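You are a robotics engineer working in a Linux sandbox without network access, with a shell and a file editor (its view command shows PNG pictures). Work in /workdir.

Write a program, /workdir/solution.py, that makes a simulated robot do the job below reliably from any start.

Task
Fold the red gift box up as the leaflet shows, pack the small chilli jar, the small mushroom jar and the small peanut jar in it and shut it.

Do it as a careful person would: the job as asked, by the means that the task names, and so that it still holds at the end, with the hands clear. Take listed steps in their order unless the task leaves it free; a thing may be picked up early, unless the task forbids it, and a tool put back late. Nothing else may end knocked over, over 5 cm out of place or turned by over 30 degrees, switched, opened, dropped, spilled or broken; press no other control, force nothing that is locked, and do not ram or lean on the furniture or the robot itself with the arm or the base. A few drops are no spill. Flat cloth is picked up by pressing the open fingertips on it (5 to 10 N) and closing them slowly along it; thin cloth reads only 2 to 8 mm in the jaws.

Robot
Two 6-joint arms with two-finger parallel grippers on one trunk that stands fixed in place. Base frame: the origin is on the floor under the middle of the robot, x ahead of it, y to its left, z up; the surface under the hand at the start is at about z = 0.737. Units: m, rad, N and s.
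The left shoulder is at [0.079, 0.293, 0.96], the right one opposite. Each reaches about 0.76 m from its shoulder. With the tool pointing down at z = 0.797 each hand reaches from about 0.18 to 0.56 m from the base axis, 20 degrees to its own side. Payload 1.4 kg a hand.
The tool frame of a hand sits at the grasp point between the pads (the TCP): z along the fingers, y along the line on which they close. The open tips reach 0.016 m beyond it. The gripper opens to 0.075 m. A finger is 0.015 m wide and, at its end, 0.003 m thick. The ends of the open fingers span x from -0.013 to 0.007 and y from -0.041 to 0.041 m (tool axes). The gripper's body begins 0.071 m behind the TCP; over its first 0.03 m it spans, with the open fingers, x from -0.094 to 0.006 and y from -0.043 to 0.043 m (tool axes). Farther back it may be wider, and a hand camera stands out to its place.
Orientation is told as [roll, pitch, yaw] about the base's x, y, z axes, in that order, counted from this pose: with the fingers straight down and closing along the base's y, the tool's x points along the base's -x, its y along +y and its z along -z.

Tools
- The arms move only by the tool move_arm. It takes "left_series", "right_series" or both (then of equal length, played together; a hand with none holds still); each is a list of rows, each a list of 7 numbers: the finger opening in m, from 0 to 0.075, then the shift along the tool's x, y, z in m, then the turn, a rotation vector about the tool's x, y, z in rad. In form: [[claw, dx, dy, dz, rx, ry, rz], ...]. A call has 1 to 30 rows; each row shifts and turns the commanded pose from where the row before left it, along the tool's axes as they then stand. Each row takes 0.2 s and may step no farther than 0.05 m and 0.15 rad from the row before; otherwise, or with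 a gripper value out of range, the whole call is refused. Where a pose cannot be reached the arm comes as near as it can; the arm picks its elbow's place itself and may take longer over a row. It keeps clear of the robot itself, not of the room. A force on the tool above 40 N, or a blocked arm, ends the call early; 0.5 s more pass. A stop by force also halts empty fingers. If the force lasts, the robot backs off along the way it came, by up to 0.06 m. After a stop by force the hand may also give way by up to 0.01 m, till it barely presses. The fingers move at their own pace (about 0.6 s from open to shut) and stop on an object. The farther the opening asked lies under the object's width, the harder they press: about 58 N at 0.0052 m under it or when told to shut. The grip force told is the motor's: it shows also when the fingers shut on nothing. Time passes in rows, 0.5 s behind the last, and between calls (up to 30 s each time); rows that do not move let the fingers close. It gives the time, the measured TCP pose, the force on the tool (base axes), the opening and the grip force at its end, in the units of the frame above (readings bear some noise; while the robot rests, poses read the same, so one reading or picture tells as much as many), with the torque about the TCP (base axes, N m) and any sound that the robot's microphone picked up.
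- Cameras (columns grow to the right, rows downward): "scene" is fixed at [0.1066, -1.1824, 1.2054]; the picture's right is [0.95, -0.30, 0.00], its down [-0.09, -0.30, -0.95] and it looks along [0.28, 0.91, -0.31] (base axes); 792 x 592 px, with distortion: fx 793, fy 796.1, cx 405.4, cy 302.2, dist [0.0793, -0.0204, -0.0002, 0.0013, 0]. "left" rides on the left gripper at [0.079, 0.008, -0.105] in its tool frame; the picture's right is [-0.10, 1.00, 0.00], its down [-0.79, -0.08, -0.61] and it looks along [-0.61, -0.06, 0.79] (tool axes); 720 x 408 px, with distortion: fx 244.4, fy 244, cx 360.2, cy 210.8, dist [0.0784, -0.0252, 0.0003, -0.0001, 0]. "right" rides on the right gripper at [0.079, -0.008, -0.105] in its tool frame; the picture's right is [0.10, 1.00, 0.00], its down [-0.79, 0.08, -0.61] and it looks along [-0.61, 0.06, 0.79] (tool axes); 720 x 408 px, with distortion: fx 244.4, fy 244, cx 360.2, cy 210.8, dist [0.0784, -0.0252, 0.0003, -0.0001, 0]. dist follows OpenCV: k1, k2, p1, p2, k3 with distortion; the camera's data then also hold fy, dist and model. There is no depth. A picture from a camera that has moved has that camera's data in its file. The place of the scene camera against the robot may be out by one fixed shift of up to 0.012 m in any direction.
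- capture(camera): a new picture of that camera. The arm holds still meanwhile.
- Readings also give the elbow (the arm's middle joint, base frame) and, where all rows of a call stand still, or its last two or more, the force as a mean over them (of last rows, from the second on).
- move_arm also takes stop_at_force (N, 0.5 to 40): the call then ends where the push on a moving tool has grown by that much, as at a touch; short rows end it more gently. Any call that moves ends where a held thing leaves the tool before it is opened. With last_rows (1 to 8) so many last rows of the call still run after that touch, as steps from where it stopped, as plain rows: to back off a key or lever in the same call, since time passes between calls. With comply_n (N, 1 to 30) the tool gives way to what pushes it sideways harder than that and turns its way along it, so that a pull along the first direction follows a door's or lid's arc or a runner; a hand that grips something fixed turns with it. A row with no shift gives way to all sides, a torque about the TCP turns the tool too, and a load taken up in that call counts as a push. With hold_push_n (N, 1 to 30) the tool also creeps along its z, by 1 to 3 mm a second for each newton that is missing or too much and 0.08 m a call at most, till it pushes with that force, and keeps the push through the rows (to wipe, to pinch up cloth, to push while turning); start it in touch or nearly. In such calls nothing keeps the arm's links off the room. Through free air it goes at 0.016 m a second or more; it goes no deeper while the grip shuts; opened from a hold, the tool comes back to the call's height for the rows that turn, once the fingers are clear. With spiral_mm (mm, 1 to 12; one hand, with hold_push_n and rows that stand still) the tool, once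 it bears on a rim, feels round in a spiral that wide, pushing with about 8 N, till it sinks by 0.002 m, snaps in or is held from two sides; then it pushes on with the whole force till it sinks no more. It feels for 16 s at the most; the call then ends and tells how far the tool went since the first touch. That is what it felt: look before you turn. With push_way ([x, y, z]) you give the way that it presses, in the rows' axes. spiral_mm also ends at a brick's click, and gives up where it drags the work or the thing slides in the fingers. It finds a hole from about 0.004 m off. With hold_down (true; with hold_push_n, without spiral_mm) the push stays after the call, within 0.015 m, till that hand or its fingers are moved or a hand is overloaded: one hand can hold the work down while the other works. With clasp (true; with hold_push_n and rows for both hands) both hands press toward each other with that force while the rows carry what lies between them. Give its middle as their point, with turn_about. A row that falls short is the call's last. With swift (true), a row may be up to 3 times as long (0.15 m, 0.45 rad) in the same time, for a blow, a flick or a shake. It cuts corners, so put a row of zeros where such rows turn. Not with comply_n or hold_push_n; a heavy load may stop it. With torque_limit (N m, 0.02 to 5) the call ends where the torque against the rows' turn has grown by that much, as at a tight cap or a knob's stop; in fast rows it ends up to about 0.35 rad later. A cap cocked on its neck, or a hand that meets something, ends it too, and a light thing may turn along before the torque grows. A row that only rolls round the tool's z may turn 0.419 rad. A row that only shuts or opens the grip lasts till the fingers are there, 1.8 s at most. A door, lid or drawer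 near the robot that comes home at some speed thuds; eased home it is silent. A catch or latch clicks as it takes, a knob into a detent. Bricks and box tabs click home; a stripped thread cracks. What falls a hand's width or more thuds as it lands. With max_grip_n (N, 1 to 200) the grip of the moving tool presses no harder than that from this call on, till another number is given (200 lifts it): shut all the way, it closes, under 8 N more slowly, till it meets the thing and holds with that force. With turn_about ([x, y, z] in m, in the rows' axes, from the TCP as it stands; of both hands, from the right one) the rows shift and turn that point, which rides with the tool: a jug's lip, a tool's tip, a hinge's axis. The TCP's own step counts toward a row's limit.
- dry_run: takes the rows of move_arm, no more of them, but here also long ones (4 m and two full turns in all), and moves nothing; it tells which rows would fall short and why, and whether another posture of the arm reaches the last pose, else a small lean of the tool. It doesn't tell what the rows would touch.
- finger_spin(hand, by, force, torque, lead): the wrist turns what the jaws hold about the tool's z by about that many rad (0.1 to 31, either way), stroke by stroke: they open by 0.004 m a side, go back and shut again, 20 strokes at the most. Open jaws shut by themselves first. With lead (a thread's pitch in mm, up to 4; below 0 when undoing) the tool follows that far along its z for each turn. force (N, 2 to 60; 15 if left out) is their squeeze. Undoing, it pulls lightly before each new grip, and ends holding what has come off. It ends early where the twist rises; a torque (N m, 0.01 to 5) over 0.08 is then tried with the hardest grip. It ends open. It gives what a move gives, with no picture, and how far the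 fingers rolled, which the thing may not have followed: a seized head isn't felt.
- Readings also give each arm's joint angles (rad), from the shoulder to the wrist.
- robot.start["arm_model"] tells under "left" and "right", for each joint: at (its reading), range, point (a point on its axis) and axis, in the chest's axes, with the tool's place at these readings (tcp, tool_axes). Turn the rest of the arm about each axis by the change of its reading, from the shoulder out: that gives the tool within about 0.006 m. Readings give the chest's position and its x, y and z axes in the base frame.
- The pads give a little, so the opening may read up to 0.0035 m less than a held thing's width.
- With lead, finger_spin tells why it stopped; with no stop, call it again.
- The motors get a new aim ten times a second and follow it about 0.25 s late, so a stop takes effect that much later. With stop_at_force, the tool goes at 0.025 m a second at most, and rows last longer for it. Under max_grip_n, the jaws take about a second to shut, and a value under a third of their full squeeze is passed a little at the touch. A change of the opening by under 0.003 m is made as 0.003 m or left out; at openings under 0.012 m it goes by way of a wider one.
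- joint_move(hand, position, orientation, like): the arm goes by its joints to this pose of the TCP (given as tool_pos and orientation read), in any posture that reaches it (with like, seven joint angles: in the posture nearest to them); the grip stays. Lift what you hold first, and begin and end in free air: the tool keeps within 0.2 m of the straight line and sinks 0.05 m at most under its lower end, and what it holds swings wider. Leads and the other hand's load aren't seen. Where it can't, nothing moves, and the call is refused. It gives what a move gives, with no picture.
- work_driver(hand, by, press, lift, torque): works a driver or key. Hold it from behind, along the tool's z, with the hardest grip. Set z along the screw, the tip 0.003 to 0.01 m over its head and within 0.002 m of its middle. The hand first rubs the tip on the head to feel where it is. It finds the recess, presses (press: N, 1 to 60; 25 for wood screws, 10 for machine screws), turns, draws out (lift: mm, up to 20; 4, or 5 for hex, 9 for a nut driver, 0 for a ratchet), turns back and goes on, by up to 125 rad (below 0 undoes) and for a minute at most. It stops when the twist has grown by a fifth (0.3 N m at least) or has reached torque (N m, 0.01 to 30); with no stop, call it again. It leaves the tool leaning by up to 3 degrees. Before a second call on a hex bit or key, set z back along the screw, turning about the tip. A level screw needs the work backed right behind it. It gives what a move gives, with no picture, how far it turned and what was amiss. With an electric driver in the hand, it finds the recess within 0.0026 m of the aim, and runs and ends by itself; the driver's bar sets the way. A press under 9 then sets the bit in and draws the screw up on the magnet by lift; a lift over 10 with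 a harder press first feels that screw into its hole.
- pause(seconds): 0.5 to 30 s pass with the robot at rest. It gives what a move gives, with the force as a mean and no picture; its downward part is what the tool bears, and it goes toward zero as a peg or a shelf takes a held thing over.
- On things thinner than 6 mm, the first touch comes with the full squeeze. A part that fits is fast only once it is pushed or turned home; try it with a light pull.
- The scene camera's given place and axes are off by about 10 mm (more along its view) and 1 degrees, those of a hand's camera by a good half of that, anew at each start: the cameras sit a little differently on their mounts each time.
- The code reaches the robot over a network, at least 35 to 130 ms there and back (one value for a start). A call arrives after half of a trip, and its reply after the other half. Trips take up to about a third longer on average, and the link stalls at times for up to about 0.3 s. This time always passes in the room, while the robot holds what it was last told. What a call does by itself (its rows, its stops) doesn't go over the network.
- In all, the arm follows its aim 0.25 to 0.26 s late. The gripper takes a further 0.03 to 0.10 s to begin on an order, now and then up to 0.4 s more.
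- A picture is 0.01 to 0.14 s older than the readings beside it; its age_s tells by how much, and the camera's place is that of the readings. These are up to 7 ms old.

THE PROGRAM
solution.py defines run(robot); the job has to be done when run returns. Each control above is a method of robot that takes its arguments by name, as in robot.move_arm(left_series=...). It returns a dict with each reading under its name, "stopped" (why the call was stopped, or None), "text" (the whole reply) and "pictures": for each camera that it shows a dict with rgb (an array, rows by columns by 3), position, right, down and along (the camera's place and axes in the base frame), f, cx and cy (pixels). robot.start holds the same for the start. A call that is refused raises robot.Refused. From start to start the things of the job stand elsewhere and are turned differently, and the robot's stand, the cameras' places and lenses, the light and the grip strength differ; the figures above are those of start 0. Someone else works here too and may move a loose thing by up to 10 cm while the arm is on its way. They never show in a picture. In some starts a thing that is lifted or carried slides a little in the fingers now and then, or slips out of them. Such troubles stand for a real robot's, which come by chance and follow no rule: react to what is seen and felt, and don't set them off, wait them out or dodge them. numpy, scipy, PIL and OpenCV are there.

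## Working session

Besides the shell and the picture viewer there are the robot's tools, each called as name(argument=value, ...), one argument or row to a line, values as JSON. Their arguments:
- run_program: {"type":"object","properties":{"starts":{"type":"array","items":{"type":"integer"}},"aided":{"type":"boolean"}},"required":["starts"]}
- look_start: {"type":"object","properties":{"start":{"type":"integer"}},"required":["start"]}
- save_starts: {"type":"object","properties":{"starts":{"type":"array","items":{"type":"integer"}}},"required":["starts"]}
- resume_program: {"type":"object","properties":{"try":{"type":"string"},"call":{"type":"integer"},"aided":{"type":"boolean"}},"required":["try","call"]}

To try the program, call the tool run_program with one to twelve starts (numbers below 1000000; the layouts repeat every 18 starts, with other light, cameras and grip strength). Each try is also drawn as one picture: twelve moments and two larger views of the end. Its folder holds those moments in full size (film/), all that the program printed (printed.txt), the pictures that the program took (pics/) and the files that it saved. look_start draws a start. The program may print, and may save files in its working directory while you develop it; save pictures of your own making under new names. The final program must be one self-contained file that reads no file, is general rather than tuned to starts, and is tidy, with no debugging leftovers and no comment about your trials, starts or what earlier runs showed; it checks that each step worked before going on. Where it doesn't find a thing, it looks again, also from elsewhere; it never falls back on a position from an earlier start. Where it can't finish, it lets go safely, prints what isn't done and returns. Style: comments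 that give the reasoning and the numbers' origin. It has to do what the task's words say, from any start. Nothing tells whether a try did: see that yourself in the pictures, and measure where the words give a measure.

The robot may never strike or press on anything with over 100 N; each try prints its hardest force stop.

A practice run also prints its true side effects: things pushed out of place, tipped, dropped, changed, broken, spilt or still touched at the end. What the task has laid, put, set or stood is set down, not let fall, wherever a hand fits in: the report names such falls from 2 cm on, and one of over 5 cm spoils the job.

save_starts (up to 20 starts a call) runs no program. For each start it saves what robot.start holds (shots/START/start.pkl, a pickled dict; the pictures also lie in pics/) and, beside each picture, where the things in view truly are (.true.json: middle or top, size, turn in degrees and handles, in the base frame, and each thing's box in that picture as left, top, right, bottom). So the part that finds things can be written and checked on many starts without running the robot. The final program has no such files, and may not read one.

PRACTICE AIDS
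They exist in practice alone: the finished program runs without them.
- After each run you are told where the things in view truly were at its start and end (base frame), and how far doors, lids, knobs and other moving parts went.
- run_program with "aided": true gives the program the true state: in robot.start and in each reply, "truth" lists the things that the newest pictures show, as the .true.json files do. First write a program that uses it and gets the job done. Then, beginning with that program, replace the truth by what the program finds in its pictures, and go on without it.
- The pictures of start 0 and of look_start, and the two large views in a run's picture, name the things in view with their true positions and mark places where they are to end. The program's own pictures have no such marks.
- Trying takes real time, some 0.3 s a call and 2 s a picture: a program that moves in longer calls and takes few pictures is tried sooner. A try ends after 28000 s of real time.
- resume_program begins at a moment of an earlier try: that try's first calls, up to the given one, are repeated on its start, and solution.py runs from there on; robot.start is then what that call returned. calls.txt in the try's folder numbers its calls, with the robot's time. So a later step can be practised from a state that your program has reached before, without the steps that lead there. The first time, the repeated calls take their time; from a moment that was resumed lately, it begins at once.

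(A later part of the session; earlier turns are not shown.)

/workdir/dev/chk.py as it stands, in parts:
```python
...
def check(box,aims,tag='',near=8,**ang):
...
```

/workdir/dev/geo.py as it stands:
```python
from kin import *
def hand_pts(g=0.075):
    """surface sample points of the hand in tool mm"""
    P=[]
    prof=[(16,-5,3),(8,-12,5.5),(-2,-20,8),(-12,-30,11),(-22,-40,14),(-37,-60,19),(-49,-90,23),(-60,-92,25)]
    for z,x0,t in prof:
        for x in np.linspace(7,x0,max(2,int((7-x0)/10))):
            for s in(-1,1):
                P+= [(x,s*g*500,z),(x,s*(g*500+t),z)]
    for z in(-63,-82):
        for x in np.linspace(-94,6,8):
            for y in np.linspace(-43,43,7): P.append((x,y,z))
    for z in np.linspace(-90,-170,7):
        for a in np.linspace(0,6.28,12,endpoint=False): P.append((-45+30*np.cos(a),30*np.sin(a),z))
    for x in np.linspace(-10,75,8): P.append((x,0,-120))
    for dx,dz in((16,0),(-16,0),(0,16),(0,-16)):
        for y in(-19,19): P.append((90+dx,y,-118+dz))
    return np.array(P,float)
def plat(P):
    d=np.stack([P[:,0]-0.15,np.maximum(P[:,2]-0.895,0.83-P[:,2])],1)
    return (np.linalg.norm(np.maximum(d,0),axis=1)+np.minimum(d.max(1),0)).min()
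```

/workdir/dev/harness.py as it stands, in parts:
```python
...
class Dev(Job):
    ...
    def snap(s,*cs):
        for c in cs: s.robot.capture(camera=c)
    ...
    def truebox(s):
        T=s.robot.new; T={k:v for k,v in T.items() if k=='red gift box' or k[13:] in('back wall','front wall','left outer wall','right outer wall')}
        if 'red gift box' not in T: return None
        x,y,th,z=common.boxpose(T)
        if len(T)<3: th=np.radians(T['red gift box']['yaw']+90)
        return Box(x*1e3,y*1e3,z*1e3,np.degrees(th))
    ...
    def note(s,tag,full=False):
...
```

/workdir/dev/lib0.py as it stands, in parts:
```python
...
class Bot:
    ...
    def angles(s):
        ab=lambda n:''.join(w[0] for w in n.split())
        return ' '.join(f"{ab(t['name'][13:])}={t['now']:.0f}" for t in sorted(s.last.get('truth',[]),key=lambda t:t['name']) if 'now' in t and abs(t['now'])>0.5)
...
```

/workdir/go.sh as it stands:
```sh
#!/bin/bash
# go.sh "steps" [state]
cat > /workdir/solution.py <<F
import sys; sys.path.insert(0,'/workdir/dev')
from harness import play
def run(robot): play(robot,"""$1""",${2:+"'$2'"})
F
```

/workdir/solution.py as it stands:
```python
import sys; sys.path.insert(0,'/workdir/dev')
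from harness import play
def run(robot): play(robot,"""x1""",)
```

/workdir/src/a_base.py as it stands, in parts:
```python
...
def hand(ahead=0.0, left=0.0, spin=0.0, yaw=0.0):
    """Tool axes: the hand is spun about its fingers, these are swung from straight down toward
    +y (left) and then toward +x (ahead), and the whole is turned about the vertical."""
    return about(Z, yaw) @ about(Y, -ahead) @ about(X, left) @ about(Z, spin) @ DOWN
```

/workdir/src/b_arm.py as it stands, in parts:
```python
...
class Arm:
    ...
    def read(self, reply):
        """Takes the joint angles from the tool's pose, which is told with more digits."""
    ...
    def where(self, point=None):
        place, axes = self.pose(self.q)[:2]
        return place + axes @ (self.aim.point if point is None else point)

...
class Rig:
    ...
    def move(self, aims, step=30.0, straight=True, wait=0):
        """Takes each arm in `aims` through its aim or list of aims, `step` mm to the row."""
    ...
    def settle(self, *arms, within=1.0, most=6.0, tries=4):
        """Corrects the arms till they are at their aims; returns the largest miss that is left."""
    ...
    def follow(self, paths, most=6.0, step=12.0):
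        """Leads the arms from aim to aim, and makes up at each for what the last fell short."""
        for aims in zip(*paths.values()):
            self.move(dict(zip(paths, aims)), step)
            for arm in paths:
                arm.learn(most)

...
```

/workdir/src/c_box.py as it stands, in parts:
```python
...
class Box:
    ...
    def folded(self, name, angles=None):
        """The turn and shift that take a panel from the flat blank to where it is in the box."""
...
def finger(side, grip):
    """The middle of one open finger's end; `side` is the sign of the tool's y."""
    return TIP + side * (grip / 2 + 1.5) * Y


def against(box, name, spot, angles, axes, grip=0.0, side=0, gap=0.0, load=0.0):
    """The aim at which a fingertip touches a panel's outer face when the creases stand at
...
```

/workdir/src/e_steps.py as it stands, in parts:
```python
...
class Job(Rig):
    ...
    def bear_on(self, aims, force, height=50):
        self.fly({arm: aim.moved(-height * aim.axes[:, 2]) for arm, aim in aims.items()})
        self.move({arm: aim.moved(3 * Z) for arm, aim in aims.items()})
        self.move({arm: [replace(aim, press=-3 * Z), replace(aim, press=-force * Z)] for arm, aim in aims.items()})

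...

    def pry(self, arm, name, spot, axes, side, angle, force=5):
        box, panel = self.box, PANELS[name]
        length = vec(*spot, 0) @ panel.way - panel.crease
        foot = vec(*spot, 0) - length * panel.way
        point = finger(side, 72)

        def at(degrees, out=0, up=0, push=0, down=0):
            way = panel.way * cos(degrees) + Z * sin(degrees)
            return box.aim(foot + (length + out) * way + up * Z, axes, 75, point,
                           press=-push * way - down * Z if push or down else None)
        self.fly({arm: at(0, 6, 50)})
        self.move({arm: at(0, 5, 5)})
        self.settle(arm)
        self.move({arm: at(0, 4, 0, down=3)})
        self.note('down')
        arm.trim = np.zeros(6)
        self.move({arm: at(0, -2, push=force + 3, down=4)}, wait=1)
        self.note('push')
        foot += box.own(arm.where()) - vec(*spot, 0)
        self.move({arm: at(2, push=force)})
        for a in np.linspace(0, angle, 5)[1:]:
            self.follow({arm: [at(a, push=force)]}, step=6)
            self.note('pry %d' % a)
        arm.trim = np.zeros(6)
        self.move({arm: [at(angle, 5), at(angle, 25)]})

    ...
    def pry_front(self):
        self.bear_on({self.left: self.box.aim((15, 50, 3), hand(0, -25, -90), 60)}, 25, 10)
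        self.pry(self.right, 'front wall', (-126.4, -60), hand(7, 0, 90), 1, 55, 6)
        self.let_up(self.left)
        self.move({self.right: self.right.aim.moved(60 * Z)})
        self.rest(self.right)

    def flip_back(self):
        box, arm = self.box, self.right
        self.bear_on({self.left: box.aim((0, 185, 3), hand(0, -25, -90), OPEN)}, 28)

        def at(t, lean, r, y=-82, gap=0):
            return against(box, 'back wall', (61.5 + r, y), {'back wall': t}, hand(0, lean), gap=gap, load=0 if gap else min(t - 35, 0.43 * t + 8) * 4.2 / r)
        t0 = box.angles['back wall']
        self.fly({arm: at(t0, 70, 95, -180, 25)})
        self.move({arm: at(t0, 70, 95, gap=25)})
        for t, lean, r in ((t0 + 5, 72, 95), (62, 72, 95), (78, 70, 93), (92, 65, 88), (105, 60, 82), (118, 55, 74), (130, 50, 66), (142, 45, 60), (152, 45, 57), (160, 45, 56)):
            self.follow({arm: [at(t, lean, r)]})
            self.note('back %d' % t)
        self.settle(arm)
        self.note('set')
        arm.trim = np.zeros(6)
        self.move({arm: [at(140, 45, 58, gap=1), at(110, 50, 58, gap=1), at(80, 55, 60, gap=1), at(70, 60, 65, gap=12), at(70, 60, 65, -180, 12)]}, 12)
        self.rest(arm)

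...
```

View /workdir/runs/024_start12/film.png

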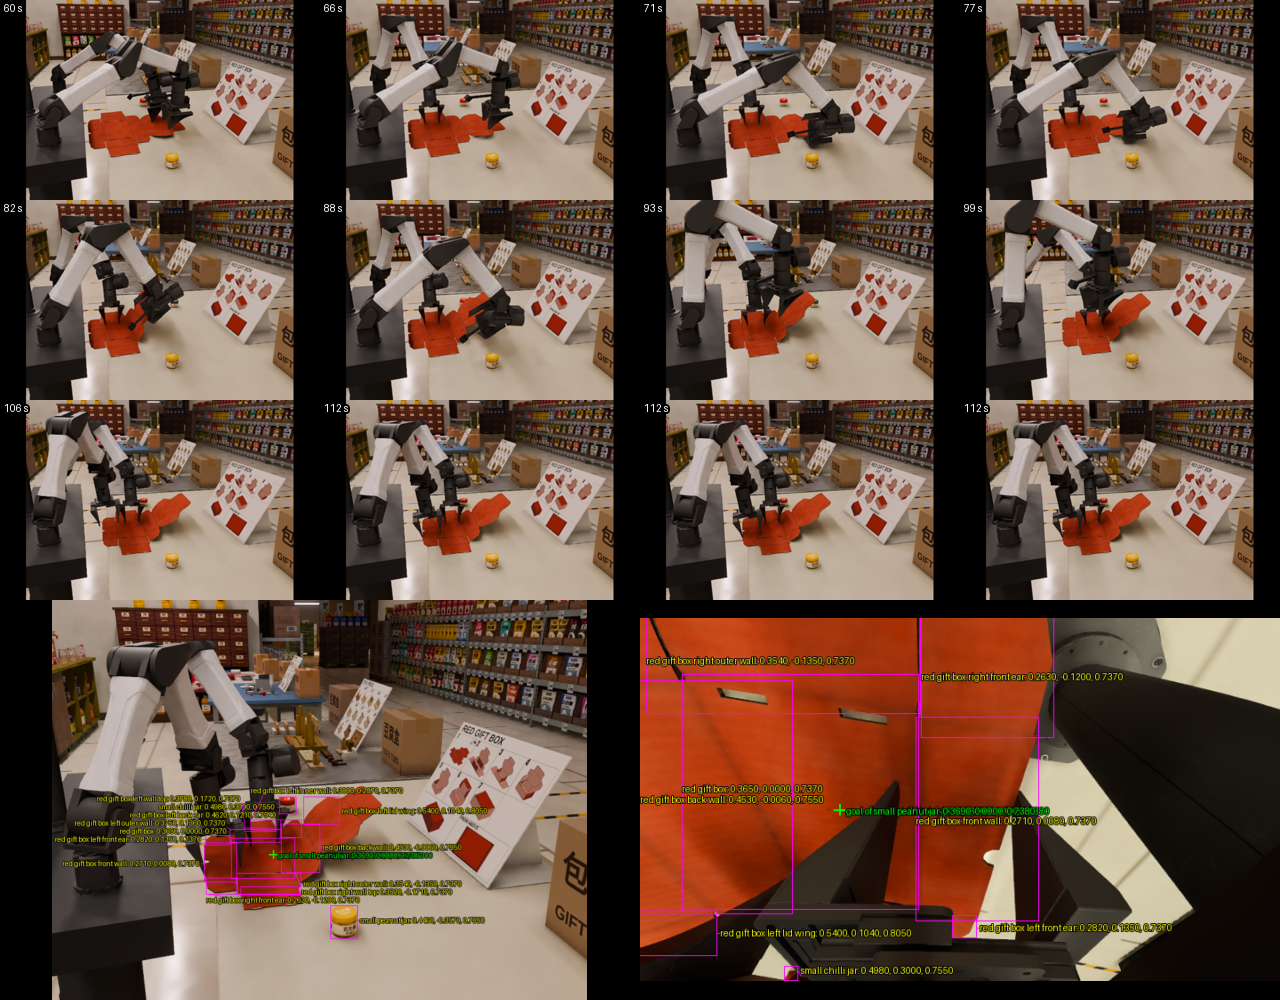

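```bash
cd /workdir && cat > dev/t.py <<'E'
from chk import *
b=Box(370,0,740,0)
for y in (-25,-60):
  for nm,h in (('a',b.aim((42,10,3),hand(-12,-25,-90),20,press=-25*Z)),('b',b.aim((20,50,3),hand(-0,-35,-90),65,press=-25*Z)),('c',b.aim((25,20,3),hand(-15,-15,-45),70,press=-25*Z)),('d',b.aim((20,80,3),hand(0,-30,-90),70,press=-28*Z)),('e',b.aim((25,30,3),hand(0,0,-45),70,press=-25*Z))):
    for t,f in((0,9),(50,6)):
      w=vec(-cos(t),0,sin(t))
      check(b,{L:h,R:b.aim(vec(-61.5,y,0)+65*w,hand(9,0,90),55,finger(1,55),press=-f*w)},nm+str(y)+' %d'%t,bw=35,fw=t)
E
python3 dev/t.py
```

```text
a-25 0 | L:J4=44 bw/fin@5=5 | R:J4=59 fw/fin@1=-1 | cmd rail/tip=9
a-25 50 | L:J4=44 bw/fin@5=5 | R:J4=49 fw/fin@1=-1 | arms fore/wrist=35 | cmd fore/wrist=7
b-25 0 | L:J3=58 bw/fin@2=5 | R:J4=59 fw/fin@1=-1 | arms fin/fin=21 | cmd wrist/fin=15
b-25 50 | L:J3=58 bw/fin@2=5 | R:J4=49 fw/fin@1=-1 | arms fin/fin=6 | cmd wrist/fin=22
c-25 0 | L:J4=27 table/fin=4 bw/fin@56=-6 l/fin@64=-10 | R:J4=59 fw/fin@1=-1 | cmd fore/wrist=23
c-25 50 | L:J4=27 table/fin=4 bw/fin@56=-6 l/fin@64=-10 | R:J4=49 fw/fin@1=-1 | arms fore/wrist=31 | cmd fore/wrist=7
d-25 0 | L:J3=57 bw/fin@2=3 | R:J4=59 fw/fin@1=-1 | arms fin/fin=20 | cmd rail/fin=22
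d-25 50 | L:J3=57 bw/fin@2=3 | R:J4=49 fw/fin@1=-1 | arms fin/fin=4 | cmd fore/wrist=34
e-25 0 | L:J4=35 bw/fin@-1=5 | R:J4=59 fw/fin@1=-1 | arms cam/rail=25 | cmd fore/wrist=-1
e-25 50 | L:J4=35 bw/fin@-1=5 | R:J4=49 fw/fin@1=-1 | arms fore/wrist=4 | cmd fore/wrist=-26
a-60 0 | L:J4=44 bw/fin@5=5 | R:J3=57 fw/fin@1=-1 | cmd rail/fin=21
a-60 50 | L:J4=44 bw/fin@5=5 | R:J4=53 fw/fin@1=-1 | cmd fore/wrist=30
b-60 0 | L:J3=58 bw/fin@2=5 | R:J3=57 fw/fin@1=-1 | arms fin/fin=23 | cmd rail/fin=29
b-60 50 | L:J3=58 bw/fin@2=5 | R:J4=53 fw/fin@1=-1 | arms fin/fin=8
c-60 0 | L:J4=27 table/fin=4 bw/fin@56=-6 l/fin@64=-10 | R:J3=57 fw/fin@1=-1 | cmd fore/wrist=42
c-60 50 | L:J4=27 table/fin=4 bw/fin@56=-6 l/fin@64=-10 | R:J4=53 fw/fin@1=-1 | arms fin/fin=43 | cmd fore/wrist=32
d-60 0 | L:J3=57 bw/fin@2=3 | R:J3=57 fw/fin@1=-1 | arms fin/fin=25 | cmd rail/fin=40
d-60 50 | L:J3=57 bw/fin@2=3 | R:J4=53 fw/fin@1=-1 | arms fin/fin=14
e-60 0 | L:J4=35 bw/fin@-1=5 | R:J3=57 fw/fin@1=-1 | arms fin/fin=37 | cmd fore/wrist=8
e-60 50 | L:J4=35 bw/fin@-1=5 | R:J4=53 fw/fin@1=-1 | arms fore/wrist=20 | cmd fore/wrist=-9
```

```bash
cd /workdir && python3 - <<'E'
s=open('src/e_steps.py').read()
s=s.replace("def pry(self, arm, name, spot, axes, side, angle, force=5):","def pry(self, arm, name, spot, axes, side, angle, force=5, grip=72):")
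s=s.replace("point = finger(side, 72)","point = finger(side, grip)").replace("axes, 75, point,","axes, grip, point,")
s=s.replace("self.box.aim((15, 50, 3), hand(0, -25, -90), 60)}, 25, 10)","self.box.aim((18, 50, 3), hand(0, -35, -90), 60)}, 25, 10)")
s=s.replace("hand(7, 0, 90), 1, 55, 6)","hand(9, 0, 90), 1, 55, 6, 52)")
open('src/e_steps.py','w').write(s)
E
./go.sh "sync pry_front snap('scene') sync flip_back snap('scene')" 024_start12/s83.pkl
```

```text
(no output)
```

resume_program(
  try="024_start12",
  call=83,
  aided=true,
)

```text
start 12: the program ran to its end; ended at 130 s after 23 calls; force stops 0; side effects: giftbox left inner is still touched; picture: runs/028_start12/film.png
truly, at the start (base frame, m): red gift box middle [0.41, 0.004, 0.737], turned -94.0 degrees; small chilli jar middle [0.498, 0.3, 0.755], turned -107.0 degrees; red gift box inside top [0.413, 0.003, 0.738], turned -94.0 degrees; small mushroom jar middle [0.661, 0.23, 0.755], turned -100.0 degrees; small peanut jar middle [0.446, -0.357, 0.755], turned 10.0 degrees; red gift box right front ear middle [0.309, -0.118, 0.737], turned to -0.0 degrees (shut 90.0, open 0.0); red gift box left front ear middle [0.325, 0.137, 0.737], turned to -0.0 degrees (shut 90.0, open 0.0); red gift box front wall middle [0.316, 0.01, 0.737], turned to 0.0 degrees (shut 90.0, open 0.0); red gift box right outer wall middle [0.401, -0.132, 0.737], turned to 0.0 degrees (shut 90.0, open 0.0); red gift box left outer wall middle [0.418, 0.139, 0.737], turned to 0.0 degrees (shut 90.0, open 0.0); red gift box left wall top middle [0.421, 0.175, 0.737], turned to 0.0 degrees (shut 90.0, open 0.0); red gift box right wall top middle [0.399, -0.168, 0.737], turned to 0.0 degrees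 (shut 90.0, open 0.0); red gift box left inner wall middle [0.423, 0.21, 0.737], turned to 0.0 degrees (shut 90.0, open 0.0); red gift box right inner wall middle [0.396, -0.203, 0.737], turned to 0.0 degrees (shut 90.0, open 0.0); red gift box right back ear middle [0.494, -0.129, 0.737], turned to 0.0 degrees (shut 90.0, open 0.0); red gift box left back ear middle [0.51, 0.125, 0.737], turned to 0.0 degrees (shut 90.0, open 0.0)
truly, at the end (base frame, m): red gift box middle [0.377, -0.001, 0.737], turned -89.0 degrees; small chilli jar middle [0.498, 0.3, 0.755], turned -107.0 degrees; red gift box inside top [0.381, -0.001, 0.738], turned -89.0 degrees; small mushroom jar middle [0.661, 0.23, 0.755], turned -100.0 degrees; small peanut jar middle [0.446, -0.357, 0.755], turned 10.0 degrees; red gift box left inner wall middle [0.374, 0.207, 0.737], turned to 0.3 degrees (shut 90.0, open 0.0); red gift box left outer wall middle [0.375, 0.135, 0.737], turned to -0.0 degrees (shut 90.0, open 0.0); red gift box right back ear middle [0.466, -0.127, 0.754], turned to 0.0 degrees (shut 90.0, open 0.0); red gift box right lid wing middle [0.543, -0.114, 0.809], turned to 10.9 degrees (shut 90.0, open 0.0); red gift box left back ear middle [0.463, 0.128, 0.754], turned to 0.0 degrees (shut 90.0, open 0.0); red gift box right inner wall middle [0.379, -0.208, 0.737], turned to -0.0 degrees (shut 90.0, open 0.0); red gift box right wall top middle [0.379, -0.172, 0.737], turned to 0.1 degrees (shut 90.0, open 0.0); red gift box right outer wall middle [0.378, -0.137, 0.737], turned to 0.0 degrees (shut 90.0, open 0.0); red gift box left lid wing middle [0.542, 0.118, 0.805], turned to 0.0 degrees (shut 90.0, open 0.0); red gift box lid middle [0.543, 0.002, 0.805],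 turned to 0.0 degrees (shut 90.0, open 0.0); red gift box back wall middle [0.466, 0.001, 0.755], turned to 32.8 degrees (shut 90.0, open 0.0)
truly, parts that move: red gift box right front ear turns from 90 (shut) to 0 (open) degrees: -0 at the start, -0 to -0 on the way, 0 at the end; red gift box left front ear turns from 90 (shut) to 0 (open) degrees: -0 at the start, -0 to -0 on the way, 0 at the end; red gift box front wall turns from 90 (shut) to 0 (open) degrees: 0 at the start, 0 to 8.2 on the way, 0 at the end; red gift box right outer wall turns from 90 (shut) to 0 (open) degrees: 0 at the start, 0 to 0 on the way, 0 at the end; red gift box left outer wall turns from 90 (shut) to 0 (open) degrees: 0 at the start, 0 to 1.6 on the way, -0 at the end; red gift box left wall top turns from 90 (shut) to 0 (open) degrees: 0 at the start, -0.2 to 0.1 on the way, -0.2 at the end; red gift box right wall top turns from 90 (shut) to 0 (open) degrees: 0 at the start, 0 to 0.1 on the way, 0.1 at the end; red gift box left inner wall turns from 90 (shut) to 0 (open) degrees: 0 at the start, 0 to 0.3 on the way, 0.3 at the end
90 down Le(0,2,1)F(-0,-0,-26) Re(-1,-1,-3)F(-0,-0,0) bw=33 low=0 box(0,-1,0,0,0)
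91 push Re(7,-9,-4)F(7,1,-1) box(7,0,0,3,0)
93 pry 13 Re(0,1,-7)F(5,-0,3) fw=8
94 pry 27 Re(19,-1,1)F(2,1,3) fw=0 box(12,-0,0,5,0)
95 pry 41 Re(7,-4,-6)F(2,1,1)
96 pry 55 Re(-8,-6,-12)F(3,1,1)
100 == pry_front t=32 Le(-1,-0,-1)F(0,0,0) Re(2,1,-1)F(-0,-0,1) bw=33 rlw=11
eft,'R':j.right,**globals()})
                              ~~~~^^^^^^^^^^^^^^^^^^^^^^^^^^^^^^^^^^^^^^^^^^^^^^^^^^^^^^^^^^^^^^^^^^^^^^^^^^^^^^^^^^^^^^^^^^^^^^^^^^^^^^^^^^^^^^^^^^^
  File "<string>", line 1, in <module>
  File "/workdir/src/e_steps.py", line 142, in flip_back
    self.move({arm: at(t0, 70, 95, gap=25)})
    ~~~~~~~~~^^^^^^^^^^^^^^^^^^^^^^^^^^^^^^^
  File "/workdir/src/b_arm.py", line 200, in move
    paths[arm] += arm.plan(aim, step, straight)
                  ~~~~~~~~^^^^^^^^^^^^^^^^^^^^^
  File "/workdir/src/b_arm.py", line 140, in plan
    raise Failed(f'the {self.name} hand does not reach {np.round(aim.at)}')
a_base.Failed: the right hand does not reach [527. -82. 763.]

105 fail Le(-3,3,-1)F(-0,-0,-28) Re(0,-1,1)F(0,0,-0) bw=33 rlw=11 box(0,-0,0,0,0)
```

```bash
cd /workdir && python3 - <<'E'
import sys; sys.path.insert(0,'dev')
from harness import *
import glob
d=pickle.load(open(glob.glob('runs/028_start12/c*.pkl')[0],'rb'))
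for k in ('red gift box','red gift box front wall','red gift box lid','red gift box inside','small peanut jar'): print(d['T'].get(k))
E
cat > dev/x.py <<'E'
from e_steps import *
import re,pickle
def x1(j):
    j.bear_on({j.left: j.box.aim((40, 5, 3), hand(-12, -25, -90), 20)}, 30, 10)
def x2(j):
    box=j.box; arm=j.right; name='front wall'; spot=(-126.4,-40); axes=hand(9,0,90); grip=52; force=6
    panel=PANELS[name]; length=64.9; foot=vec(*spot,0)-length*panel.way; point=finger(1,grip)
    def at(degrees, out=0, up=0, push=0, down=0):
        way = panel.way * cos(degrees) + Z * sin(degrees)
        return box.aim(foot + (length + out) * way + up * Z, axes, grip, point, press=-push * way - down * Z if push or down else None)
    def rel(tag):
        t=j.truebox(); t.origin+=j.gauge[0]; t.yaw+=j.gauge[1]; t.angles[name]=j.robot.T['red gift box '+name]['now']; Q,s=t.folded(name)
        j.note(tag+' rel %s'%((t.own(arm.where())-s)@Q))
    j.fly({arm: at(0, 6, 50)}); j.move({arm: at(0, 5, 5)}); j.settle(arm); j.move({arm: at(0, 4, 0, down=3)}); rel('down')
    arm.trim = np.zeros(6)
    j.move({arm: at(0, -2, push=force, down=3)}, wait=1); rel('push'); j.snap('right')
    foot += box.own(arm.where()) - vec(*spot, 0)
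    for a in range(0,50,4):
        j.move({arm: at(a, push=force)},2); rel('p%d'%a)
        if a%12==0: j.snap('right')
E
./go.sh "sync x1 sync x2" 024_start12/s83.pkl
```

```text
{'name': 'red gift box', 'centre': [0.377, -0.001, 0.737], 'size': [0.206, 0.123, 0.003], 'yaw': -89.0, 'tilt': 0, 'foot_top_z': [0.735, 0.738]}
{'name': 'red gift box front wall', 'centre': [0.283, -0.002, 0.737], 'moves': 'turns', 'axis': [-0.01, 1.0, 0.0], 'pivot': [0.315, -0.001, 0.737], 'now': 0.0, 'shut_open': [90.0, 0.0]}
{'name': 'red gift box lid', 'centre': [0.543, 0.002, 0.805], 'moves': 'turns', 'axis': [0.01, -1.0, 0.0], 'pivot': [0.493, 0.001, 0.772], 'now': 0.0, 'shut_open': [90.0, 0.0]}
{'name': 'red gift box inside', 'top': [0.381, -0.001, 0.738], 'size': [0.162, 0.096], 'yaw': -89.0}
{'name': 'small peanut jar', 'centre': [0.446, -0.357, 0.755], 'size': [0.046, 0.046, 0.039], 'yaw': 10.0, 'tilt': 0, 'foot_top_z': [0.735, 0.774]}
```

resume_program(
  try="024_start12",
  call=83,
  aided=true,
)

```text
start 12: the program ran to its end; ended at 106 s after 5 calls; force stops 0; side effects: giftbox is still touched; picture: runs/029_start12/film.png
truly, at the start (base frame, m): red gift box middle [0.41, 0.004, 0.737], turned -94.0 degrees; small chilli jar middle [0.498, 0.3, 0.755], turned -107.0 degrees; red gift box inside top [0.413, 0.003, 0.738], turned -94.0 degrees; small mushroom jar middle [0.661, 0.23, 0.755], turned -100.0 degrees; small peanut jar middle [0.446, -0.357, 0.755], turned 10.0 degrees; red gift box right front ear middle [0.309, -0.118, 0.737], turned to -0.0 degrees (shut 90.0, open 0.0); red gift box left front ear middle [0.325, 0.137, 0.737], turned to -0.0 degrees (shut 90.0, open 0.0); red gift box front wall middle [0.316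, 0.01, 0.737], turned to 0.0 degrees (shut 90.0, open 0.0); red gift box right outer wall middle [0.401, -0.132, 0.737], turned to 0.0 degrees (shut 90.0, open 0.0); red gift box left outer wall middle [0.418, 0.139, 0.737], turned to 0.0 degrees (shut 90.0, open 0.0); red gift box left wall top middle [0.421, 0.175, 0.737], turned to 0.0 degrees (shut 90.0, open 0.0); red gift box right wall top middle [0.399, -0.168, 0.737], turned to 0.0 degrees (shut 90.0, open 0.0); red gift box left inner wall middle [0.423, 0.21, 0.737], turned to 0.0 degrees (shut 90.0, open 0.0); red gift box right inner wall middle [0.396, -0.203, 0.737], turned to 0.0 degrees (shut 90.0, open 0.0); red gift box right back ear middle [0.494, -0.129, 0.737], turned to 0.0 degrees (shut 90.0, open 0.0); red gift box left back ear middle [0.51, 0.125, 0.737], turned to 0.0 degrees (shut 90.0, open 0.0)
truly, at the end (base frame, m): red gift box middle [0.365, 0.001, 0.737], turned -94.0 degrees; red gift box inside top [0.369, 0.0, 0.738], turned -94.0 degrees; small peanut jar middle [0.446, -0.357, 0.755], turned 10.0 degrees; red gift box back wall middle [0.453, -0.006, 0.755], turned to 32.8 degrees (shut 90.0, open 0.0); red gift box right front ear middle [0.262, -0.119, 0.737], turned to 0.0 degrees (shut 90.0, open 0.0); red gift box left back ear middle [0.462, 0.121, 0.754], turned to 0.0 degrees (shut 90.0, open 0.0); red gift box front wall middle [0.271, 0.008, 0.737], turned to 0.0 degrees (shut 90.0, open 0.0); red gift box left outer wall middle [0.375, 0.136, 0.737], turned to 0.0 degrees (shut 90.0, open 0.0); red gift box right outer wall middle [0.354, -0.135, 0.737], turned to 0.0 degrees (shut 90.0, open 0.0); red gift box lid middle [0.531, -0.012, 0.805], turned to 0.1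 degrees (shut 90.0, open 0.0); red gift box right wall top middle [0.351, -0.171, 0.737], turned to 0.1 degrees (shut 90.0, open 0.0); red gift box right back ear middle [0.442, -0.133, 0.754], turned to 0.0 degrees (shut 90.0, open 0.0); red gift box left wall top middle [0.378, 0.172, 0.737], turned to 0.1 degrees (shut 90.0, open 0.0); red gift box left lid wing middle [0.54, 0.104, 0.805], turned to 0.0 degrees (shut 90.0, open 0.0); red gift box right inner wall middle [0.349, -0.206, 0.737], turned to -0.0 degrees (shut 90.0, open 0.0); red gift box left front ear middle [0.282, 0.135, 0.737], turned to 0.0 degrees (shut 90.0, open 0.0)
truly, parts that move: red gift box right front ear turns from 90 (shut) to 0 (open) degrees: -0 at the start, -0 to -0 on the way, 0 at the end; red gift box left front ear turns from 90 (shut) to 0 (open) degrees: -0 at the start, -0 to -0 on the way, 0 at the end; red gift box front wall turns from 90 (shut) to 0 (open) degrees: 0 at the start, 0 to 0 on the way, 0 at the end; red gift box right outer wall turns from 90 (shut) to 0 (open) degrees: 0 at the start, 0 to 0 on the way, 0 at the end; red gift box left outer wall turns from 90 (shut) to 0 (open) degrees: 0 at the start, 0 to 0 on the way, 0 at the end; red gift box left wall top turns from 90 (shut) to 0 (open) degrees: 0 at the start, 0 to 0.1 on the way, 0.1 at the end; red gift box right wall top turns from 90 (shut) to 0 (open) degrees: 0 at the start, 0 to 0.1 on the way, 0.1 at the end; red gift box left inner wall turns from 90 (shut) to 0 (open) degrees: 0 at the start, 0 to 0 on the way, -0 at the end
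86 == x1 t=4 Le(-1,5,1)F(-0,-0,-31) Re(1,-0,-2)F(-0,-0,1) bw=33 low=0 rlw=11 box(0,-0,0,-0,0)
 line 1, in <module>
  File "/workdir/dev/x.py", line 14, in x2
    j.fly({arm: at(0, 6, 50)}); j.move({arm: at(0, 5, 5)}); j.settle(arm); j.move({arm: at(0, 4, 0, down=3)}); rel('down')
    ~~~~~^^^^^^^^^^^^^^^^^^^^^
  File "/workdir/src/b_arm.py", line 260, in fly
    self.move(aims, 45.0, straight)
    ~~~~~~~~~^^^^^^^^^^^^^^^^^^^^^^
  File "/workdir/src/b_arm.py", line 220, in move
    self.play(rows)
    ~~~~~~~~~^^^^^^
  File "/workdir/src/b_arm.py", line 236, in play
    raise Failed('a move ended early: ' + why)
a_base.Failed: a move ended early: right hand out of reach, approached as far as the arm can: row 8 (row 8: the arm would meet the other arm; short by 0.029 m and 0.087 rad)

87 fail Le(-1,5,1)F(-0,-0,-31) Re(0,0,0)F(0,0,0) bw=33 rlw=11
```

```bash
cd /workdir && python3 - <<'E'
s=open('dev/x.py').read()
s=s.replace("j.box.aim((40, 5, 3), hand(-12, -25, -90), 20)}, 30, 10)","j.box.aim((-70, 55, 3), hand(0, -20, -90), 60)}, 25, 10)")
s=s.replace("name='front wall'; spot=(-126.4,-40); axes=hand(9,0,90); grip=52; force=6","name='right front ear'; spot=(-88,-157.8); axes=hand(0,8,0); grip=60; force=6")
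s=s.replace("length=64.9","length=58").replace("finger(1,grip)","finger(-1,grip)")
open('dev/x.py','w').write(s)
E
cat > dev/t.py <<'E'
from chk import *
b=Box(370,0,740,0)
for ah in (0,10):
  for t,f in((0,9),(50,6)):
      w=vec(0,-cos(t),sin(t))
      check(b,{L:b.aim((-70, 55, 3), hand(0, -20, -90), 60,press=-25*Z),R:b.aim(vec(-88,-99.8,0)+58*w,hand(ah,8,0),60,finger(-1,60),press=-f*w)},'%d'%t,bw=35,rfe=t)
E
python3 dev/t.py
```

```text
0 | L:J3=47 fw/fin@0=-0 | R:J3=48 plat/cam=27 fw/fin@-7=7 rfe/fin@1=-1
50 | L:J3=47 fw/fin@0=-0 | R:J3=53 rfe/fin@1=-1
0 | L:J3=47 fw/fin@0=-0 | R:J3=38 plat/cam=4 fw/fin@-6=6 rfe/fin@2=-1
50 | L:J3=47 fw/fin@0=-0 | R:J3=44 plat/cam=6 rfe/fin@2=-1
```

resume_program(
  try="024_start12",
  call=83,
  aided=true,
)

```text
start 12: the program ran to its end; ended at 129 s after 29 calls; force stops 0; side effects: giftbox is still touched; giftbox front is still touched; giftbox right front ear is still touched; picture: runs/030_start12/film.png
truly, at the start (base frame, m): red gift box middle [0.41, 0.004, 0.737], turned -94.0 degrees; small chilli jar middle [0.498, 0.3, 0.755], turned -107.0 degrees; red gift box inside top [0.413, 0.003, 0.738], turned -94.0 degrees; small mushroom jar middle [0.661, 0.23, 0.755], turned -100.0 degrees; small peanut jar middle [0.446, -0.357, 0.755], turned 10.0 degrees; red gift box right front ear middle [0.309, -0.118, 0.737], turned to -0.0 degrees (shut 90.0, open 0.0); red gift box left front ear middle [0.325, 0.137, 0.737], turned to -0.0 degrees (shut 90.0, open 0.0); red gift box front wall middle [0.316, 0.01, 0.737], turned to 0.0 degrees (shut 90.0, open 0.0); red gift box right outer wall middle [0.401, -0.132, 0.737], turned to 0.0 degrees (shut 90.0, open 0.0); red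 gift box left outer wall middle [0.418, 0.139, 0.737], turned to 0.0 degrees (shut 90.0, open 0.0); red gift box left wall top middle [0.421, 0.175, 0.737], turned to 0.0 degrees (shut 90.0, open 0.0); red gift box right wall top middle [0.399, -0.168, 0.737], turned to 0.0 degrees (shut 90.0, open 0.0); red gift box left inner wall middle [0.423, 0.21, 0.737], turned to 0.0 degrees (shut 90.0, open 0.0); red gift box right inner wall middle [0.396, -0.203, 0.737], turned to 0.0 degrees (shut 90.0, open 0.0); red gift box right back ear middle [0.494, -0.129, 0.737], turned to 0.0 degrees (shut 90.0, open 0.0); red gift box left back ear middle [0.51, 0.125, 0.737], turned to 0.0 degrees (shut 90.0, open 0.0)
truly, at the end (base frame, m): red gift box middle [0.365, 0.001, 0.737], turned -94.0 degrees; small chilli jar middle [0.498, 0.3, 0.755], turned -107.0 degrees; red gift box inside top [0.369, 0.0, 0.738], turned -94.0 degrees; small mushroom jar middle [0.661, 0.23, 0.755], turned -100.0 degrees; small peanut jar middle [0.446, -0.357, 0.755], turned 10.0 degrees; red gift box right front ear middle [0.263, -0.113, 0.755], turned to 40.2 degrees (shut 90.0, open 0.0); red gift box left front ear middle [0.282, 0.135, 0.737], turned to 0.1 degrees (shut 90.0, open 0.0); red gift box front wall middle [0.271, 0.008, 0.737], turned to -0.0 degrees (shut 90.0, open 0.0); red gift box right outer wall middle [0.354, -0.135, 0.737], turned to 0.0 degrees (shut 90.0, open 0.0); red gift box left outer wall middle [0.375, 0.136, 0.737], turned to 0.0 degrees (shut 90.0, open 0.0); red gift box right wall top middle [0.352, -0.171, 0.737], turned to 0.1 degrees (shut 90.0, open 0.0); red gift box left wall top middle [0.378, 0.172, 0.737], turned to 0.1 degrees (shut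 90.0, open 0.0); red gift box right inner wall middle [0.349, -0.206, 0.737], turned to -0.0 degrees (shut 90.0, open 0.0); red gift box left inner wall middle [0.38, 0.207, 0.737], turned to -0.0 degrees (shut 90.0, open 0.0); red gift box left back ear middle [0.462, 0.121, 0.754], turned to 0.0 degrees (shut 90.0, open 0.0); red gift box back wall middle [0.453, -0.006, 0.754], turned to 32.4 degrees (shut 90.0, open 0.0)
truly, parts that move: red gift box right front ear turns from 90 (shut) to 0 (open) degrees: -0 at the start, -0 to 40.2 on the way, 40.2 at the end; red gift box left front ear turns from 90 (shut) to 0 (open) degrees: -0 at the start, -0 to 0.1 on the way, 0.1 at the end; red gift box front wall turns from 90 (shut) to 0 (open) degrees: 0 at the start, 0 to 0 on the way, -0 at the end; red gift box right outer wall turns from 90 (shut) to 0 (open) degrees: 0 at the start, 0 to 0 on the way, 0 at the end; red gift box left outer wall turns from 90 (shut) to 0 (open) degrees: 0 at the start, 0 to 0 on the way, 0 at the end; red gift box left wall top turns from 90 (shut) to 0 (open) degrees: 0 at the start, 0 to 0.1 on the way, 0.1 at the end; red gift box right wall top turns from 90 (shut) to 0 (open) degrees: 0 at the start, 0 to 0.1 on the way, 0.1 at the end; red gift box left inner wall turns from 90 (shut) to 0 (open) degrees: 0 at the start, 0 to 0 on the way, -0 at the end
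86 == x1 t=4 Le(-1,2,1)F(-0,-0,-26) Re(1,-0,-2)F(-0,-0,1) bw=32 low=0 rlw=11 box(0,-0,0,-0,0)
92 down rel [ -86.  -162.4    0.4] Re(2,-0,0)F(-0,0,-1)
93 push rel [ -85.8 -160.     0.4] Re(2,-4,1)F(-0,7,-4)
95 p0 rel [ -85.2 -160.3    0.7] Re(1,-0,1)F(0,6,0)
97 p4 rel [ -85.1 -160.3    0.6] Re(1,-0,-3)F(0,6,4)
98 p8 rel [ -85.4 -160.     0.7] Re(0,-0,-3)F(0,6,4) rfe=4
99 p12 rel [ -85.3 -160.2    0.2] Re(1,-1,-5)F(0,6,3) rfe=7
101 p16 rel [ -85.3 -159.9    0.3] Re(1,-1,-3)F(0,6,1) rfe=12
102 p20 rel [ -85.5 -159.9   -0.2] Re(0,-1,-3)F(-0,6,1) rfe=16
103 p24 rel [ -85.4 -159.9   -0.3] Re(0,-2,-5)F(-0,6,1) rfe=19
105 p28 rel [ -85.5 -159.8   -0.4] Re(0,-2,-4)F(-0,5,1) rfe=24
106 p32 rel [ -85.2 -159.6   -0.6] Re(1,-3,-6)F(-0,5,1) rfe=26
107 p36 rel [ -85.2 -159.1   -0.4] Re(1,-3,-5)F(-0,5,1) rfe=30
109 p40 rel [ -85.2 -159.3   -0.6] Re(1,-4,-6)F(-0,5,1) rfe=33
110 p44 rel [ -85.1 -159.1   -0.6] Re(1,-5,-6)F(-0,5,1) rfe=36
111 p48 rel [ -85.  -159.1   -0.3] Re(1,-6,-5)F(-0,5,-0) rfe=40
112 == x2 t=46 Le(0,3,2)F(-0,-0,-27) Re(1,-6,-5)F(-0,5,-0) bw=32 rfe=40 rlw=11
```

```bash
cd /workdir
cat > dev/t.py <<'E'
from chk import *
b=Box(370,0,740,0)
for sp in (90,115):
 for y in (-30,-50):
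  for nm,h in (('a',b.aim((15,45,3),hand(0,-35,-90),70,press=-30*Z)),('b',b.aim((15,25,3),hand(0,-40,-90),70,press=-30*Z)),('c',b.aim((30,35,3),hand(0,0,-30),75,press=-30*Z))):
    for t,f,u in((0,0,30),(0,6,0),(50,5,0)):
      w=vec(-cos(t),0,sin(t))
      check(b,{L:h,R:b.aim(vec(-61.5,y,u)+65*w,hand(9,0,sp),45,finger(1,45),press=-f*w)},f'{sp} {nm}{y} {t}',bw=35,fw=t,near=-2)
E
python3 dev/t.py
```

```text
90 a-30 0 | L:J3=56 | R:J4=55 | arms fin/fin=23 | cmd fore/wrist=42
90 a-30 0 | L:J3=56 | R:J4=60 | arms fin/fin=23 | cmd wrist/fin=27
90 a-30 50 | L:J3=56 | R:J4=50 | arms fin/fin=5 | cmd wrist/fin=27
90 b-30 0 | L:J5=54 | R:J4=55 | arms fin/fin=23 | cmd fore/wrist=38
90 b-30 0 | L:J5=54 | R:J4=60 | arms fin/fin=23 | cmd wrist/fin=23
90 b-30 50 | L:J5=54 | R:J4=50 | arms fin/fin=4 | cmd wrist/fin=24
90 c-30 0 | L:J4=35 | R:J4=55 | arms cam/rail=8 | cmd fore/wrist=20
90 c-30 0 | L:J4=35 | R:J4=60 | arms cam/rail=24 | cmd cam/fin=17
90 c-30 50 | L:J4=35 | R:J4=50 | arms cam/fin=5 | cmd fore/wrist=-12
90 a-50 0 | L:J3=56 | R:J4=57 | arms fin/fin=23
90 a-50 0 | L:J3=56 | R:J3=58 | arms fin/fin=25 | cmd rail/fin=33
90 a-50 50 | L:J3=56 | R:J4=52 | arms fin/fin=6 | cmd wrist/fin=45
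90 b-50 0 | L:J5=54 | R:J4=57 | arms fin/fin=23
90 b-50 0 | L:J5=54 | R:J3=58 | arms fin/fin=23 | cmd rail/fin=34
90 b-50 50 | L:J5=54 | R:J4=52 | arms fin/fin=2 | cmd wrist/rail=42
90 c-50 0 | L:J4=35 | R:J4=57 | arms cam/fin=23 | cmd fore/wrist=29
90 c-50 0 | L:J4=35 | R:J3=58 | arms cam/rail=30 | cmd fore/wrist=26
90 c-50 50 | L:J4=35 | R:J4=52 | arms cam/rail=12 | cmd fore/wrist=1
115 a-30 0 | L:J3=56 | R:J4=55 plat/rail=22 | arms fin/fin=32 | cmd rail/fin=40
115 a-30 0 | L:J3=56 | R:J4=61 plat/rail=22 | arms fin/fin=39 | cmd rail/fin=20
115 a-30 50 | L:J3=56 | R:J4=51 | arms fin/fin=13 | cmd fore/wrist=32
115 b-30 0 | L:J5=54 | R:J4=55 plat/rail=22 | arms fin/fin=29 | cmd rail/fin=40
115 b-30 0 | L:J5=54 | R:J4=61 plat/rail=22 | arms fin/fin=36 | cmd rail/fin=23
115 b-30 50 | L:J5=54 | R:J4=51 | arms fin/fin=9 | cmd fore/wrist=28
115 c-30 0 | L:J4=35 | R:J4=55 plat/rail=22 | arms cam/rail=41 | cmd fore/wrist=36
115 c-30 0 | L:J4=35 | R:J4=61 plat/rail=22 | arms cam/wrist=43 | cmd cam/fin=13
115 c-30 50 | L:J4=35 | R:J4=51 | arms cam/fin=14 | cmd fore/wrist=5
115 a-50 0 | L:J3=56 | R:J4=58 plat/rail=22 | arms fin/fin=40
115 a-50 0 | L:J3=56 | R:J3=57 plat/rail=22 | cmd rail/fin=30
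115 a-50 50 | L:J3=56 | R:J4=53 | arms fin/fin=20
115 b-50 0 | L:J5=54 | R:J4=58 plat/rail=22 | arms fin/fin=36
115 b-50 0 | L:J5=54 | R:J3=57 plat/rail=22 | arms fin/rail=44 | cmd rail/fin=34
115 b-50 50 | L:J5=54 | R:J4=53 | arms fin/fin=15
115 c-50 0 | L:J4=35 | R:J4=58 plat/rail=22
115 c-50 0 | L:J4=35 | R:J3=57 plat/rail=22 | cmd cam/fin=17
115 c-50 50 | L:J4=35 | R:J4=53 | arms cam/fin=22 | cmd fore/wrist=14
```

```bash
cd /workdir && cat > dev/t.py <<'E'
from chk import *
for X0 in (360,380):
  b=Box(X0,0,740,0)
  H=b.aim((0,185,3),hand(0,-25,-90),75,press=-28*Z)
  def at(t, ah,lean, r, y=-82, gap=0):
    return against(b, 'back wall', (61.5 + r, y), {'back wall': t}, hand(ah, lean), gap=gap, load=0 if gap else min(t - 35, 0.43 * t + 8) * 4.2 / r)
  check(b,{L:H,R:at(33,25,70,95,-180,25)},'pre',bw=33,rlw=11)
  check(b,{L:H,R:at(33,25,70,95,gap=25)},'in',bw=33,rlw=11)
  for t,ah,lean,r in ((40,25, 72, 95), (62,15, 72, 95), (78,5, 70, 93), (92,0, 65, 88), (105,0, 60, 82), (118,0, 55, 74), (130,0, 50, 66), (142,0, 45, 60), (152,0, 45, 57), (160,0, 45, 56)):
    check(b,{L:H,R:at(t,ah,lean,r)},f'{t}',bw=t,near=3)
E
python3 dev/t.py
```

```text
pre | L:J6=44 lwt/fin@-6=6 liw/fin@1=-0 | R:J5=16
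in | L:J6=44 lwt/fin@-6=6 liw/fin@1=-0 | R:J5=21 riw/cam=6 rlw/fin@73=-5
40 | L:J6=44 liw/fin@1=-0 | R:J5=19 l/fin@12=-3 rlw/fin@66=-11
62 | L:J6=44 liw/fin@1=-0 | R:J5=17 l/fin@12=-2 rlw/fin@66=-11
78 | L:J6=44 liw/fin@1=-0 | R:J5=18 l/fin@13=-1 rlw/rail=-4
92 | L:J6=44 liw/fin@1=-0 llw/fin@72=-3 | R:J5=23 l/fin@0=2 rlw/fin@11=2
105 | L:J6=44 liw/fin@1=-0 llw/rail=-9 | R:J5=29 l/fin@-1=2 rlw/fin@10=3
118 | L:J6=44 liw/fin@1=-0 llw/rail=-9 | R:J5=34 l/fin@-1=2
130 | L:J6=44 liw/fin@1=-0 llw/rail=-7 | R:J5=39 l/fin@-1=2
142 | L:J6=44 liw/fin@1=-0 llw/fin@62=-8 | R:J5=45 bw/fin@-1=2 l/fin@-1=2
152 | L:J6=44 liw/fin@1=-0 | R:J5=45 bw/fin@-1=2
160 | L:J6=44 liw/fin@1=-0 | R:J5=45 bw/fin@-1=2
pre | L:J6=43 lwt/fin@-6=6 liw/fin@1=-0 | R:J5=16
in | L:J6=43 lwt/fin@-6=6 liw/fin@1=-0 | R:J5=21 riw/cam=6 rlw/fin@73=-5
40 | L:J6=43 liw/fin@1=-0 | R:J5=19 l/fin@12=-3 rlw/fin@66=-11
62 | L:J6=43 liw/fin@1=-0 | R:J5=17 l/fin@12=-2 rlw/fin@66=-11
78 | L:J6=43 liw/fin@1=-0 | R:J5=18 l/fin@13=-1 rlw/rail=-4
92 | L:J6=43 liw/fin@1=-0 llw/fin@72=-3 | R:J5=23 l/fin@0=2 rlw/fin@11=2
105 | L:J6=43 liw/fin@1=-0 llw/rail=-9 | R:J5=29 l/fin@-1=2 rlw/fin@10=3
118 | L:J6=43 liw/fin@1=-0 llw/rail=-9 | R:J5=34 l/fin@-1=2
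130 | L:J6=43 liw/fin@1=-0 llw/rail=-7 | R:J5=39 l/fin@-1=2
142 | L:J6=43 liw/fin@1=-0 llw/fin@62=-8 | R:J5=44 bw/fin@-1=2 l/fin@-1=2
152 | L:J6=43 liw/fin@1=-0 | R:J5=45 bw/fin@-1=2
160 | L:J6=43 liw/fin@1=-0 | R:J5=45 bw/fin@-1=2
```

```bash
cd /workdir && python3 - <<'E'
s=open('src/e_steps.py').read()
s=s.replace("""        self.fly({arm: at(0, 6, 50)})""","""        self.fly({arm: at(0, 6, 35)})""")
s=s.replace("at(0, -2, push=force + 3, down=4)","at(0, -2, push=force, down=3)")
s=s.replace("""        self.move({arm: at(2, push=force)})
        for a in np.linspace(0, angle, 5)[1:]:
            self.follow({arm: [at(a, push=force)]}, step=6)
            self.note('pry %d' % a)
""","""        for part in np.split(np.linspace(0, angle, 12), 3):
            self.move({arm: [at(a, push=force) for a in part]}, step=2.5)
            self.note('pry %d' % part[-1])
""")
s=s.replace("self.box.aim((18, 50, 3), hand(0, -35, -90), 60)}, 25, 10)","self.box.aim((15, 42, 3), hand(0, -35, -90), 70)}, 30, 10)")
s=s.replace("(-126.4, -60), hand(9, 0, 90), 1, 55, 6, 52)","(-126.4, -45), hand(9, 0, 110), 1, 62, 6, 45)")
s=s.replace("box.aim((0, 185, 3), hand(0, -25, -90), OPEN)","box.aim((0, 195, 3), hand(0, -30, -90), OPEN)")
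s=s.replace("{'back wall': t}, hand(0, lean), gap","{'back wall': t}, hand(np.clip(45 - t / 2, 0, 25), lean), gap")
open('src/e_steps.py','w').write(s)
E
./go.sh "sync pry_front snap('scene') sync snapat(back='scene') flip_back snap('scene')" 024_start12/s83.pkl
```

```text
(no output)
```

resume_program(
  try="024_start12",
  call=83,
  aided=true,
)

```text
start 12: the program ran to its end; ended at 108 s after 5 calls; force stops 0; side effects: giftbox is still touched; picture: runs/031_start12/film.png
truly, at the start (base frame, m): red gift box middle [0.41, 0.004, 0.737], turned -94.0 degrees; small chilli jar middle [0.498, 0.3, 0.755], turned -107.0 degrees; red gift box inside top [0.413, 0.003, 0.738], turned -94.0 degrees; small mushroom jar middle [0.661, 0.23, 0.755], turned -100.0 degrees; small peanut jar middle [0.446, -0.357, 0.755], turned 10.0 degrees; red gift box right front ear middle [0.309, -0.118, 0.737], turned to -0.0 degrees (shut 90.0, open 0.0); red gift box left front ear middle [0.325, 0.137, 0.737], turned to -0.0 degrees (shut 90.0, open 0.0); red gift box front wall middle [0.316, 0.01, 0.737], turned to 0.0 degrees (shut 90.0, open 0.0); red gift box right outer wall middle [0.401, -0.132, 0.737], turned to 0.0 degrees (shut 90.0, open 0.0); red gift box left outer wall middle [0.418, 0.139, 0.737], turned to 0.0 degrees (shut 90.0, open 0.0); red gift box left wall top middle [0.421, 0.175, 0.737], turned to 0.0 degrees (shut 90.0, open 0.0); red gift box right wall top middle [0.399, -0.168, 0.737], turned to 0.0 degrees (shut 90.0, open 0.0); red gift box left inner wall middle [0.423, 0.21, 0.737], turned to 0.0 degrees (shut 90.0, open 0.0); red gift box right inner wall middle [0.396, -0.203, 0.737], turned to 0.0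 degrees (shut 90.0, open 0.0); red gift box right back ear middle [0.494, -0.129, 0.737], turned to 0.0 degrees (shut 90.0, open 0.0); red gift box left back ear middle [0.51, 0.125, 0.737], turned to 0.0 degrees (shut 90.0, open 0.0)
truly, at the end (base frame, m): red gift box middle [0.365, 0.0, 0.737], turned -94.0 degrees; small chilli jar middle [0.498, 0.3, 0.755], turned -107.0 degrees; red gift box inside top [0.369, 0.0, 0.738], turned -94.0 degrees; small peanut jar middle [0.446, -0.357, 0.755], turned 10.0 degrees; red gift box front wall middle [0.271, 0.007, 0.737], turned to 0.0 degrees (shut 90.0, open 0.0); red gift box left outer wall middle [0.375, 0.136, 0.737], turned to 0.0 degrees (shut 90.0, open 0.0); red gift box back wall middle [0.453, -0.006, 0.755], turned to 32.8 degrees (shut 90.0, open 0.0); red gift box right front ear middle [0.263, -0.12, 0.737], turned to 0.0 degrees (shut 90.0, open 0.0); red gift box left back ear middle [0.462, 0.121, 0.754], turned to 0.0 degrees (shut 90.0, open 0.0); red gift box left wall top middle [0.378, 0.172, 0.737], turned to 0.1 degrees (shut 90.0, open 0.0); red gift box left front ear middle [0.282, 0.134, 0.737], turned to 0.0 degrees (shut 90.0, open 0.0); red gift box right outer wall middle [0.354, -0.135, 0.737], turned to 0.0 degrees (shut 90.0, open 0.0); red gift box left inner wall middle [0.38, 0.207, 0.737], turned to -0.0 degrees (shut 90.0, open 0.0); red gift box lid middle [0.531, -0.012, 0.805], turned to 0.1 degrees (shut 90.0, open 0.0); red gift box left lid wing middle [0.54, 0.104, 0.805], turned to 0.0 degrees (shut 90.0, open 0.0); red gift box right wall top middle [0.352, -0.171, 0.737], turned to 0.1 degrees (shut 90.0, open 0.0)
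truly, parts that move: red gift box right front ear turns from 90 (shut) to 0 (open) degrees: -0 at the start, -0 to -0 on the way, 0 at the end; red gift box left front ear turns from 90 (shut) to 0 (open) degrees: -0 at the start, -0 to -0 on the way, 0 at the end; red gift box front wall turns from 90 (shut) to 0 (open) degrees: 0 at the start, 0 to 0 on the way, 0 at the end; red gift box right outer wall turns from 90 (shut) to 0 (open) degrees: 0 at the start, 0 to 0 on the way, 0 at the end; red gift box left outer wall turns from 90 (shut) to 0 (open) degrees: 0 at the start, 0 to 0 on the way, 0 at the end; red gift box left wall top turns from 90 (shut) to 0 (open) degrees: 0 at the start, 0 to 0.1 on the way, 0.1 at the end; red gift box right wall top turns from 90 (shut) to 0 (open) degrees: 0 at the start, 0 to 0.1 on the way, 0.1 at the end; red gift box left inner wall turns from 90 (shut) to 0 (open) degrees: 0 at the start, 0 to 0 on the way, -0 at the end
62, 6, 45)
    ~~~~~~~~^^^^^^^^^^^^^^^^^^^^^^^^^^^^^^^^^^^^^^^^^^^^^^^^^^^^^^^^^^^^^^^^^^^^^^^^
  File "/workdir/src/e_steps.py", line 76, in pry
    self.fly({arm: at(0, 6, 35)})
    ~~~~~~~~^^^^^^^^^^^^^^^^^^^^^
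  File "/workdir/src/b_arm.py", line 260, in fly
    self.move(aims, 45.0, straight)
    ~~~~~~~~~^^^^^^^^^^^^^^^^^^^^^^
  File "/workdir/src/b_arm.py", line 220, in move
    self.play(rows)
    ~~~~~~~~~^^^^^^
  File "/workdir/src/b_arm.py", line 236, in play
    raise Failed('a move ended early: ' + why)
a_base.Failed: a move ended early: right hand out of reach, approached as far as the arm can: row 13 (row 13: the arm would meet the robot's body; short by 0.018 m and 0.07 rad)

87 fail Le(0,-0,0)F(-0,0,-30) Re(0,0,0)F(0,0,0) bw=33 low=0 rlw=11 box(0,-1,0,0,0)
```

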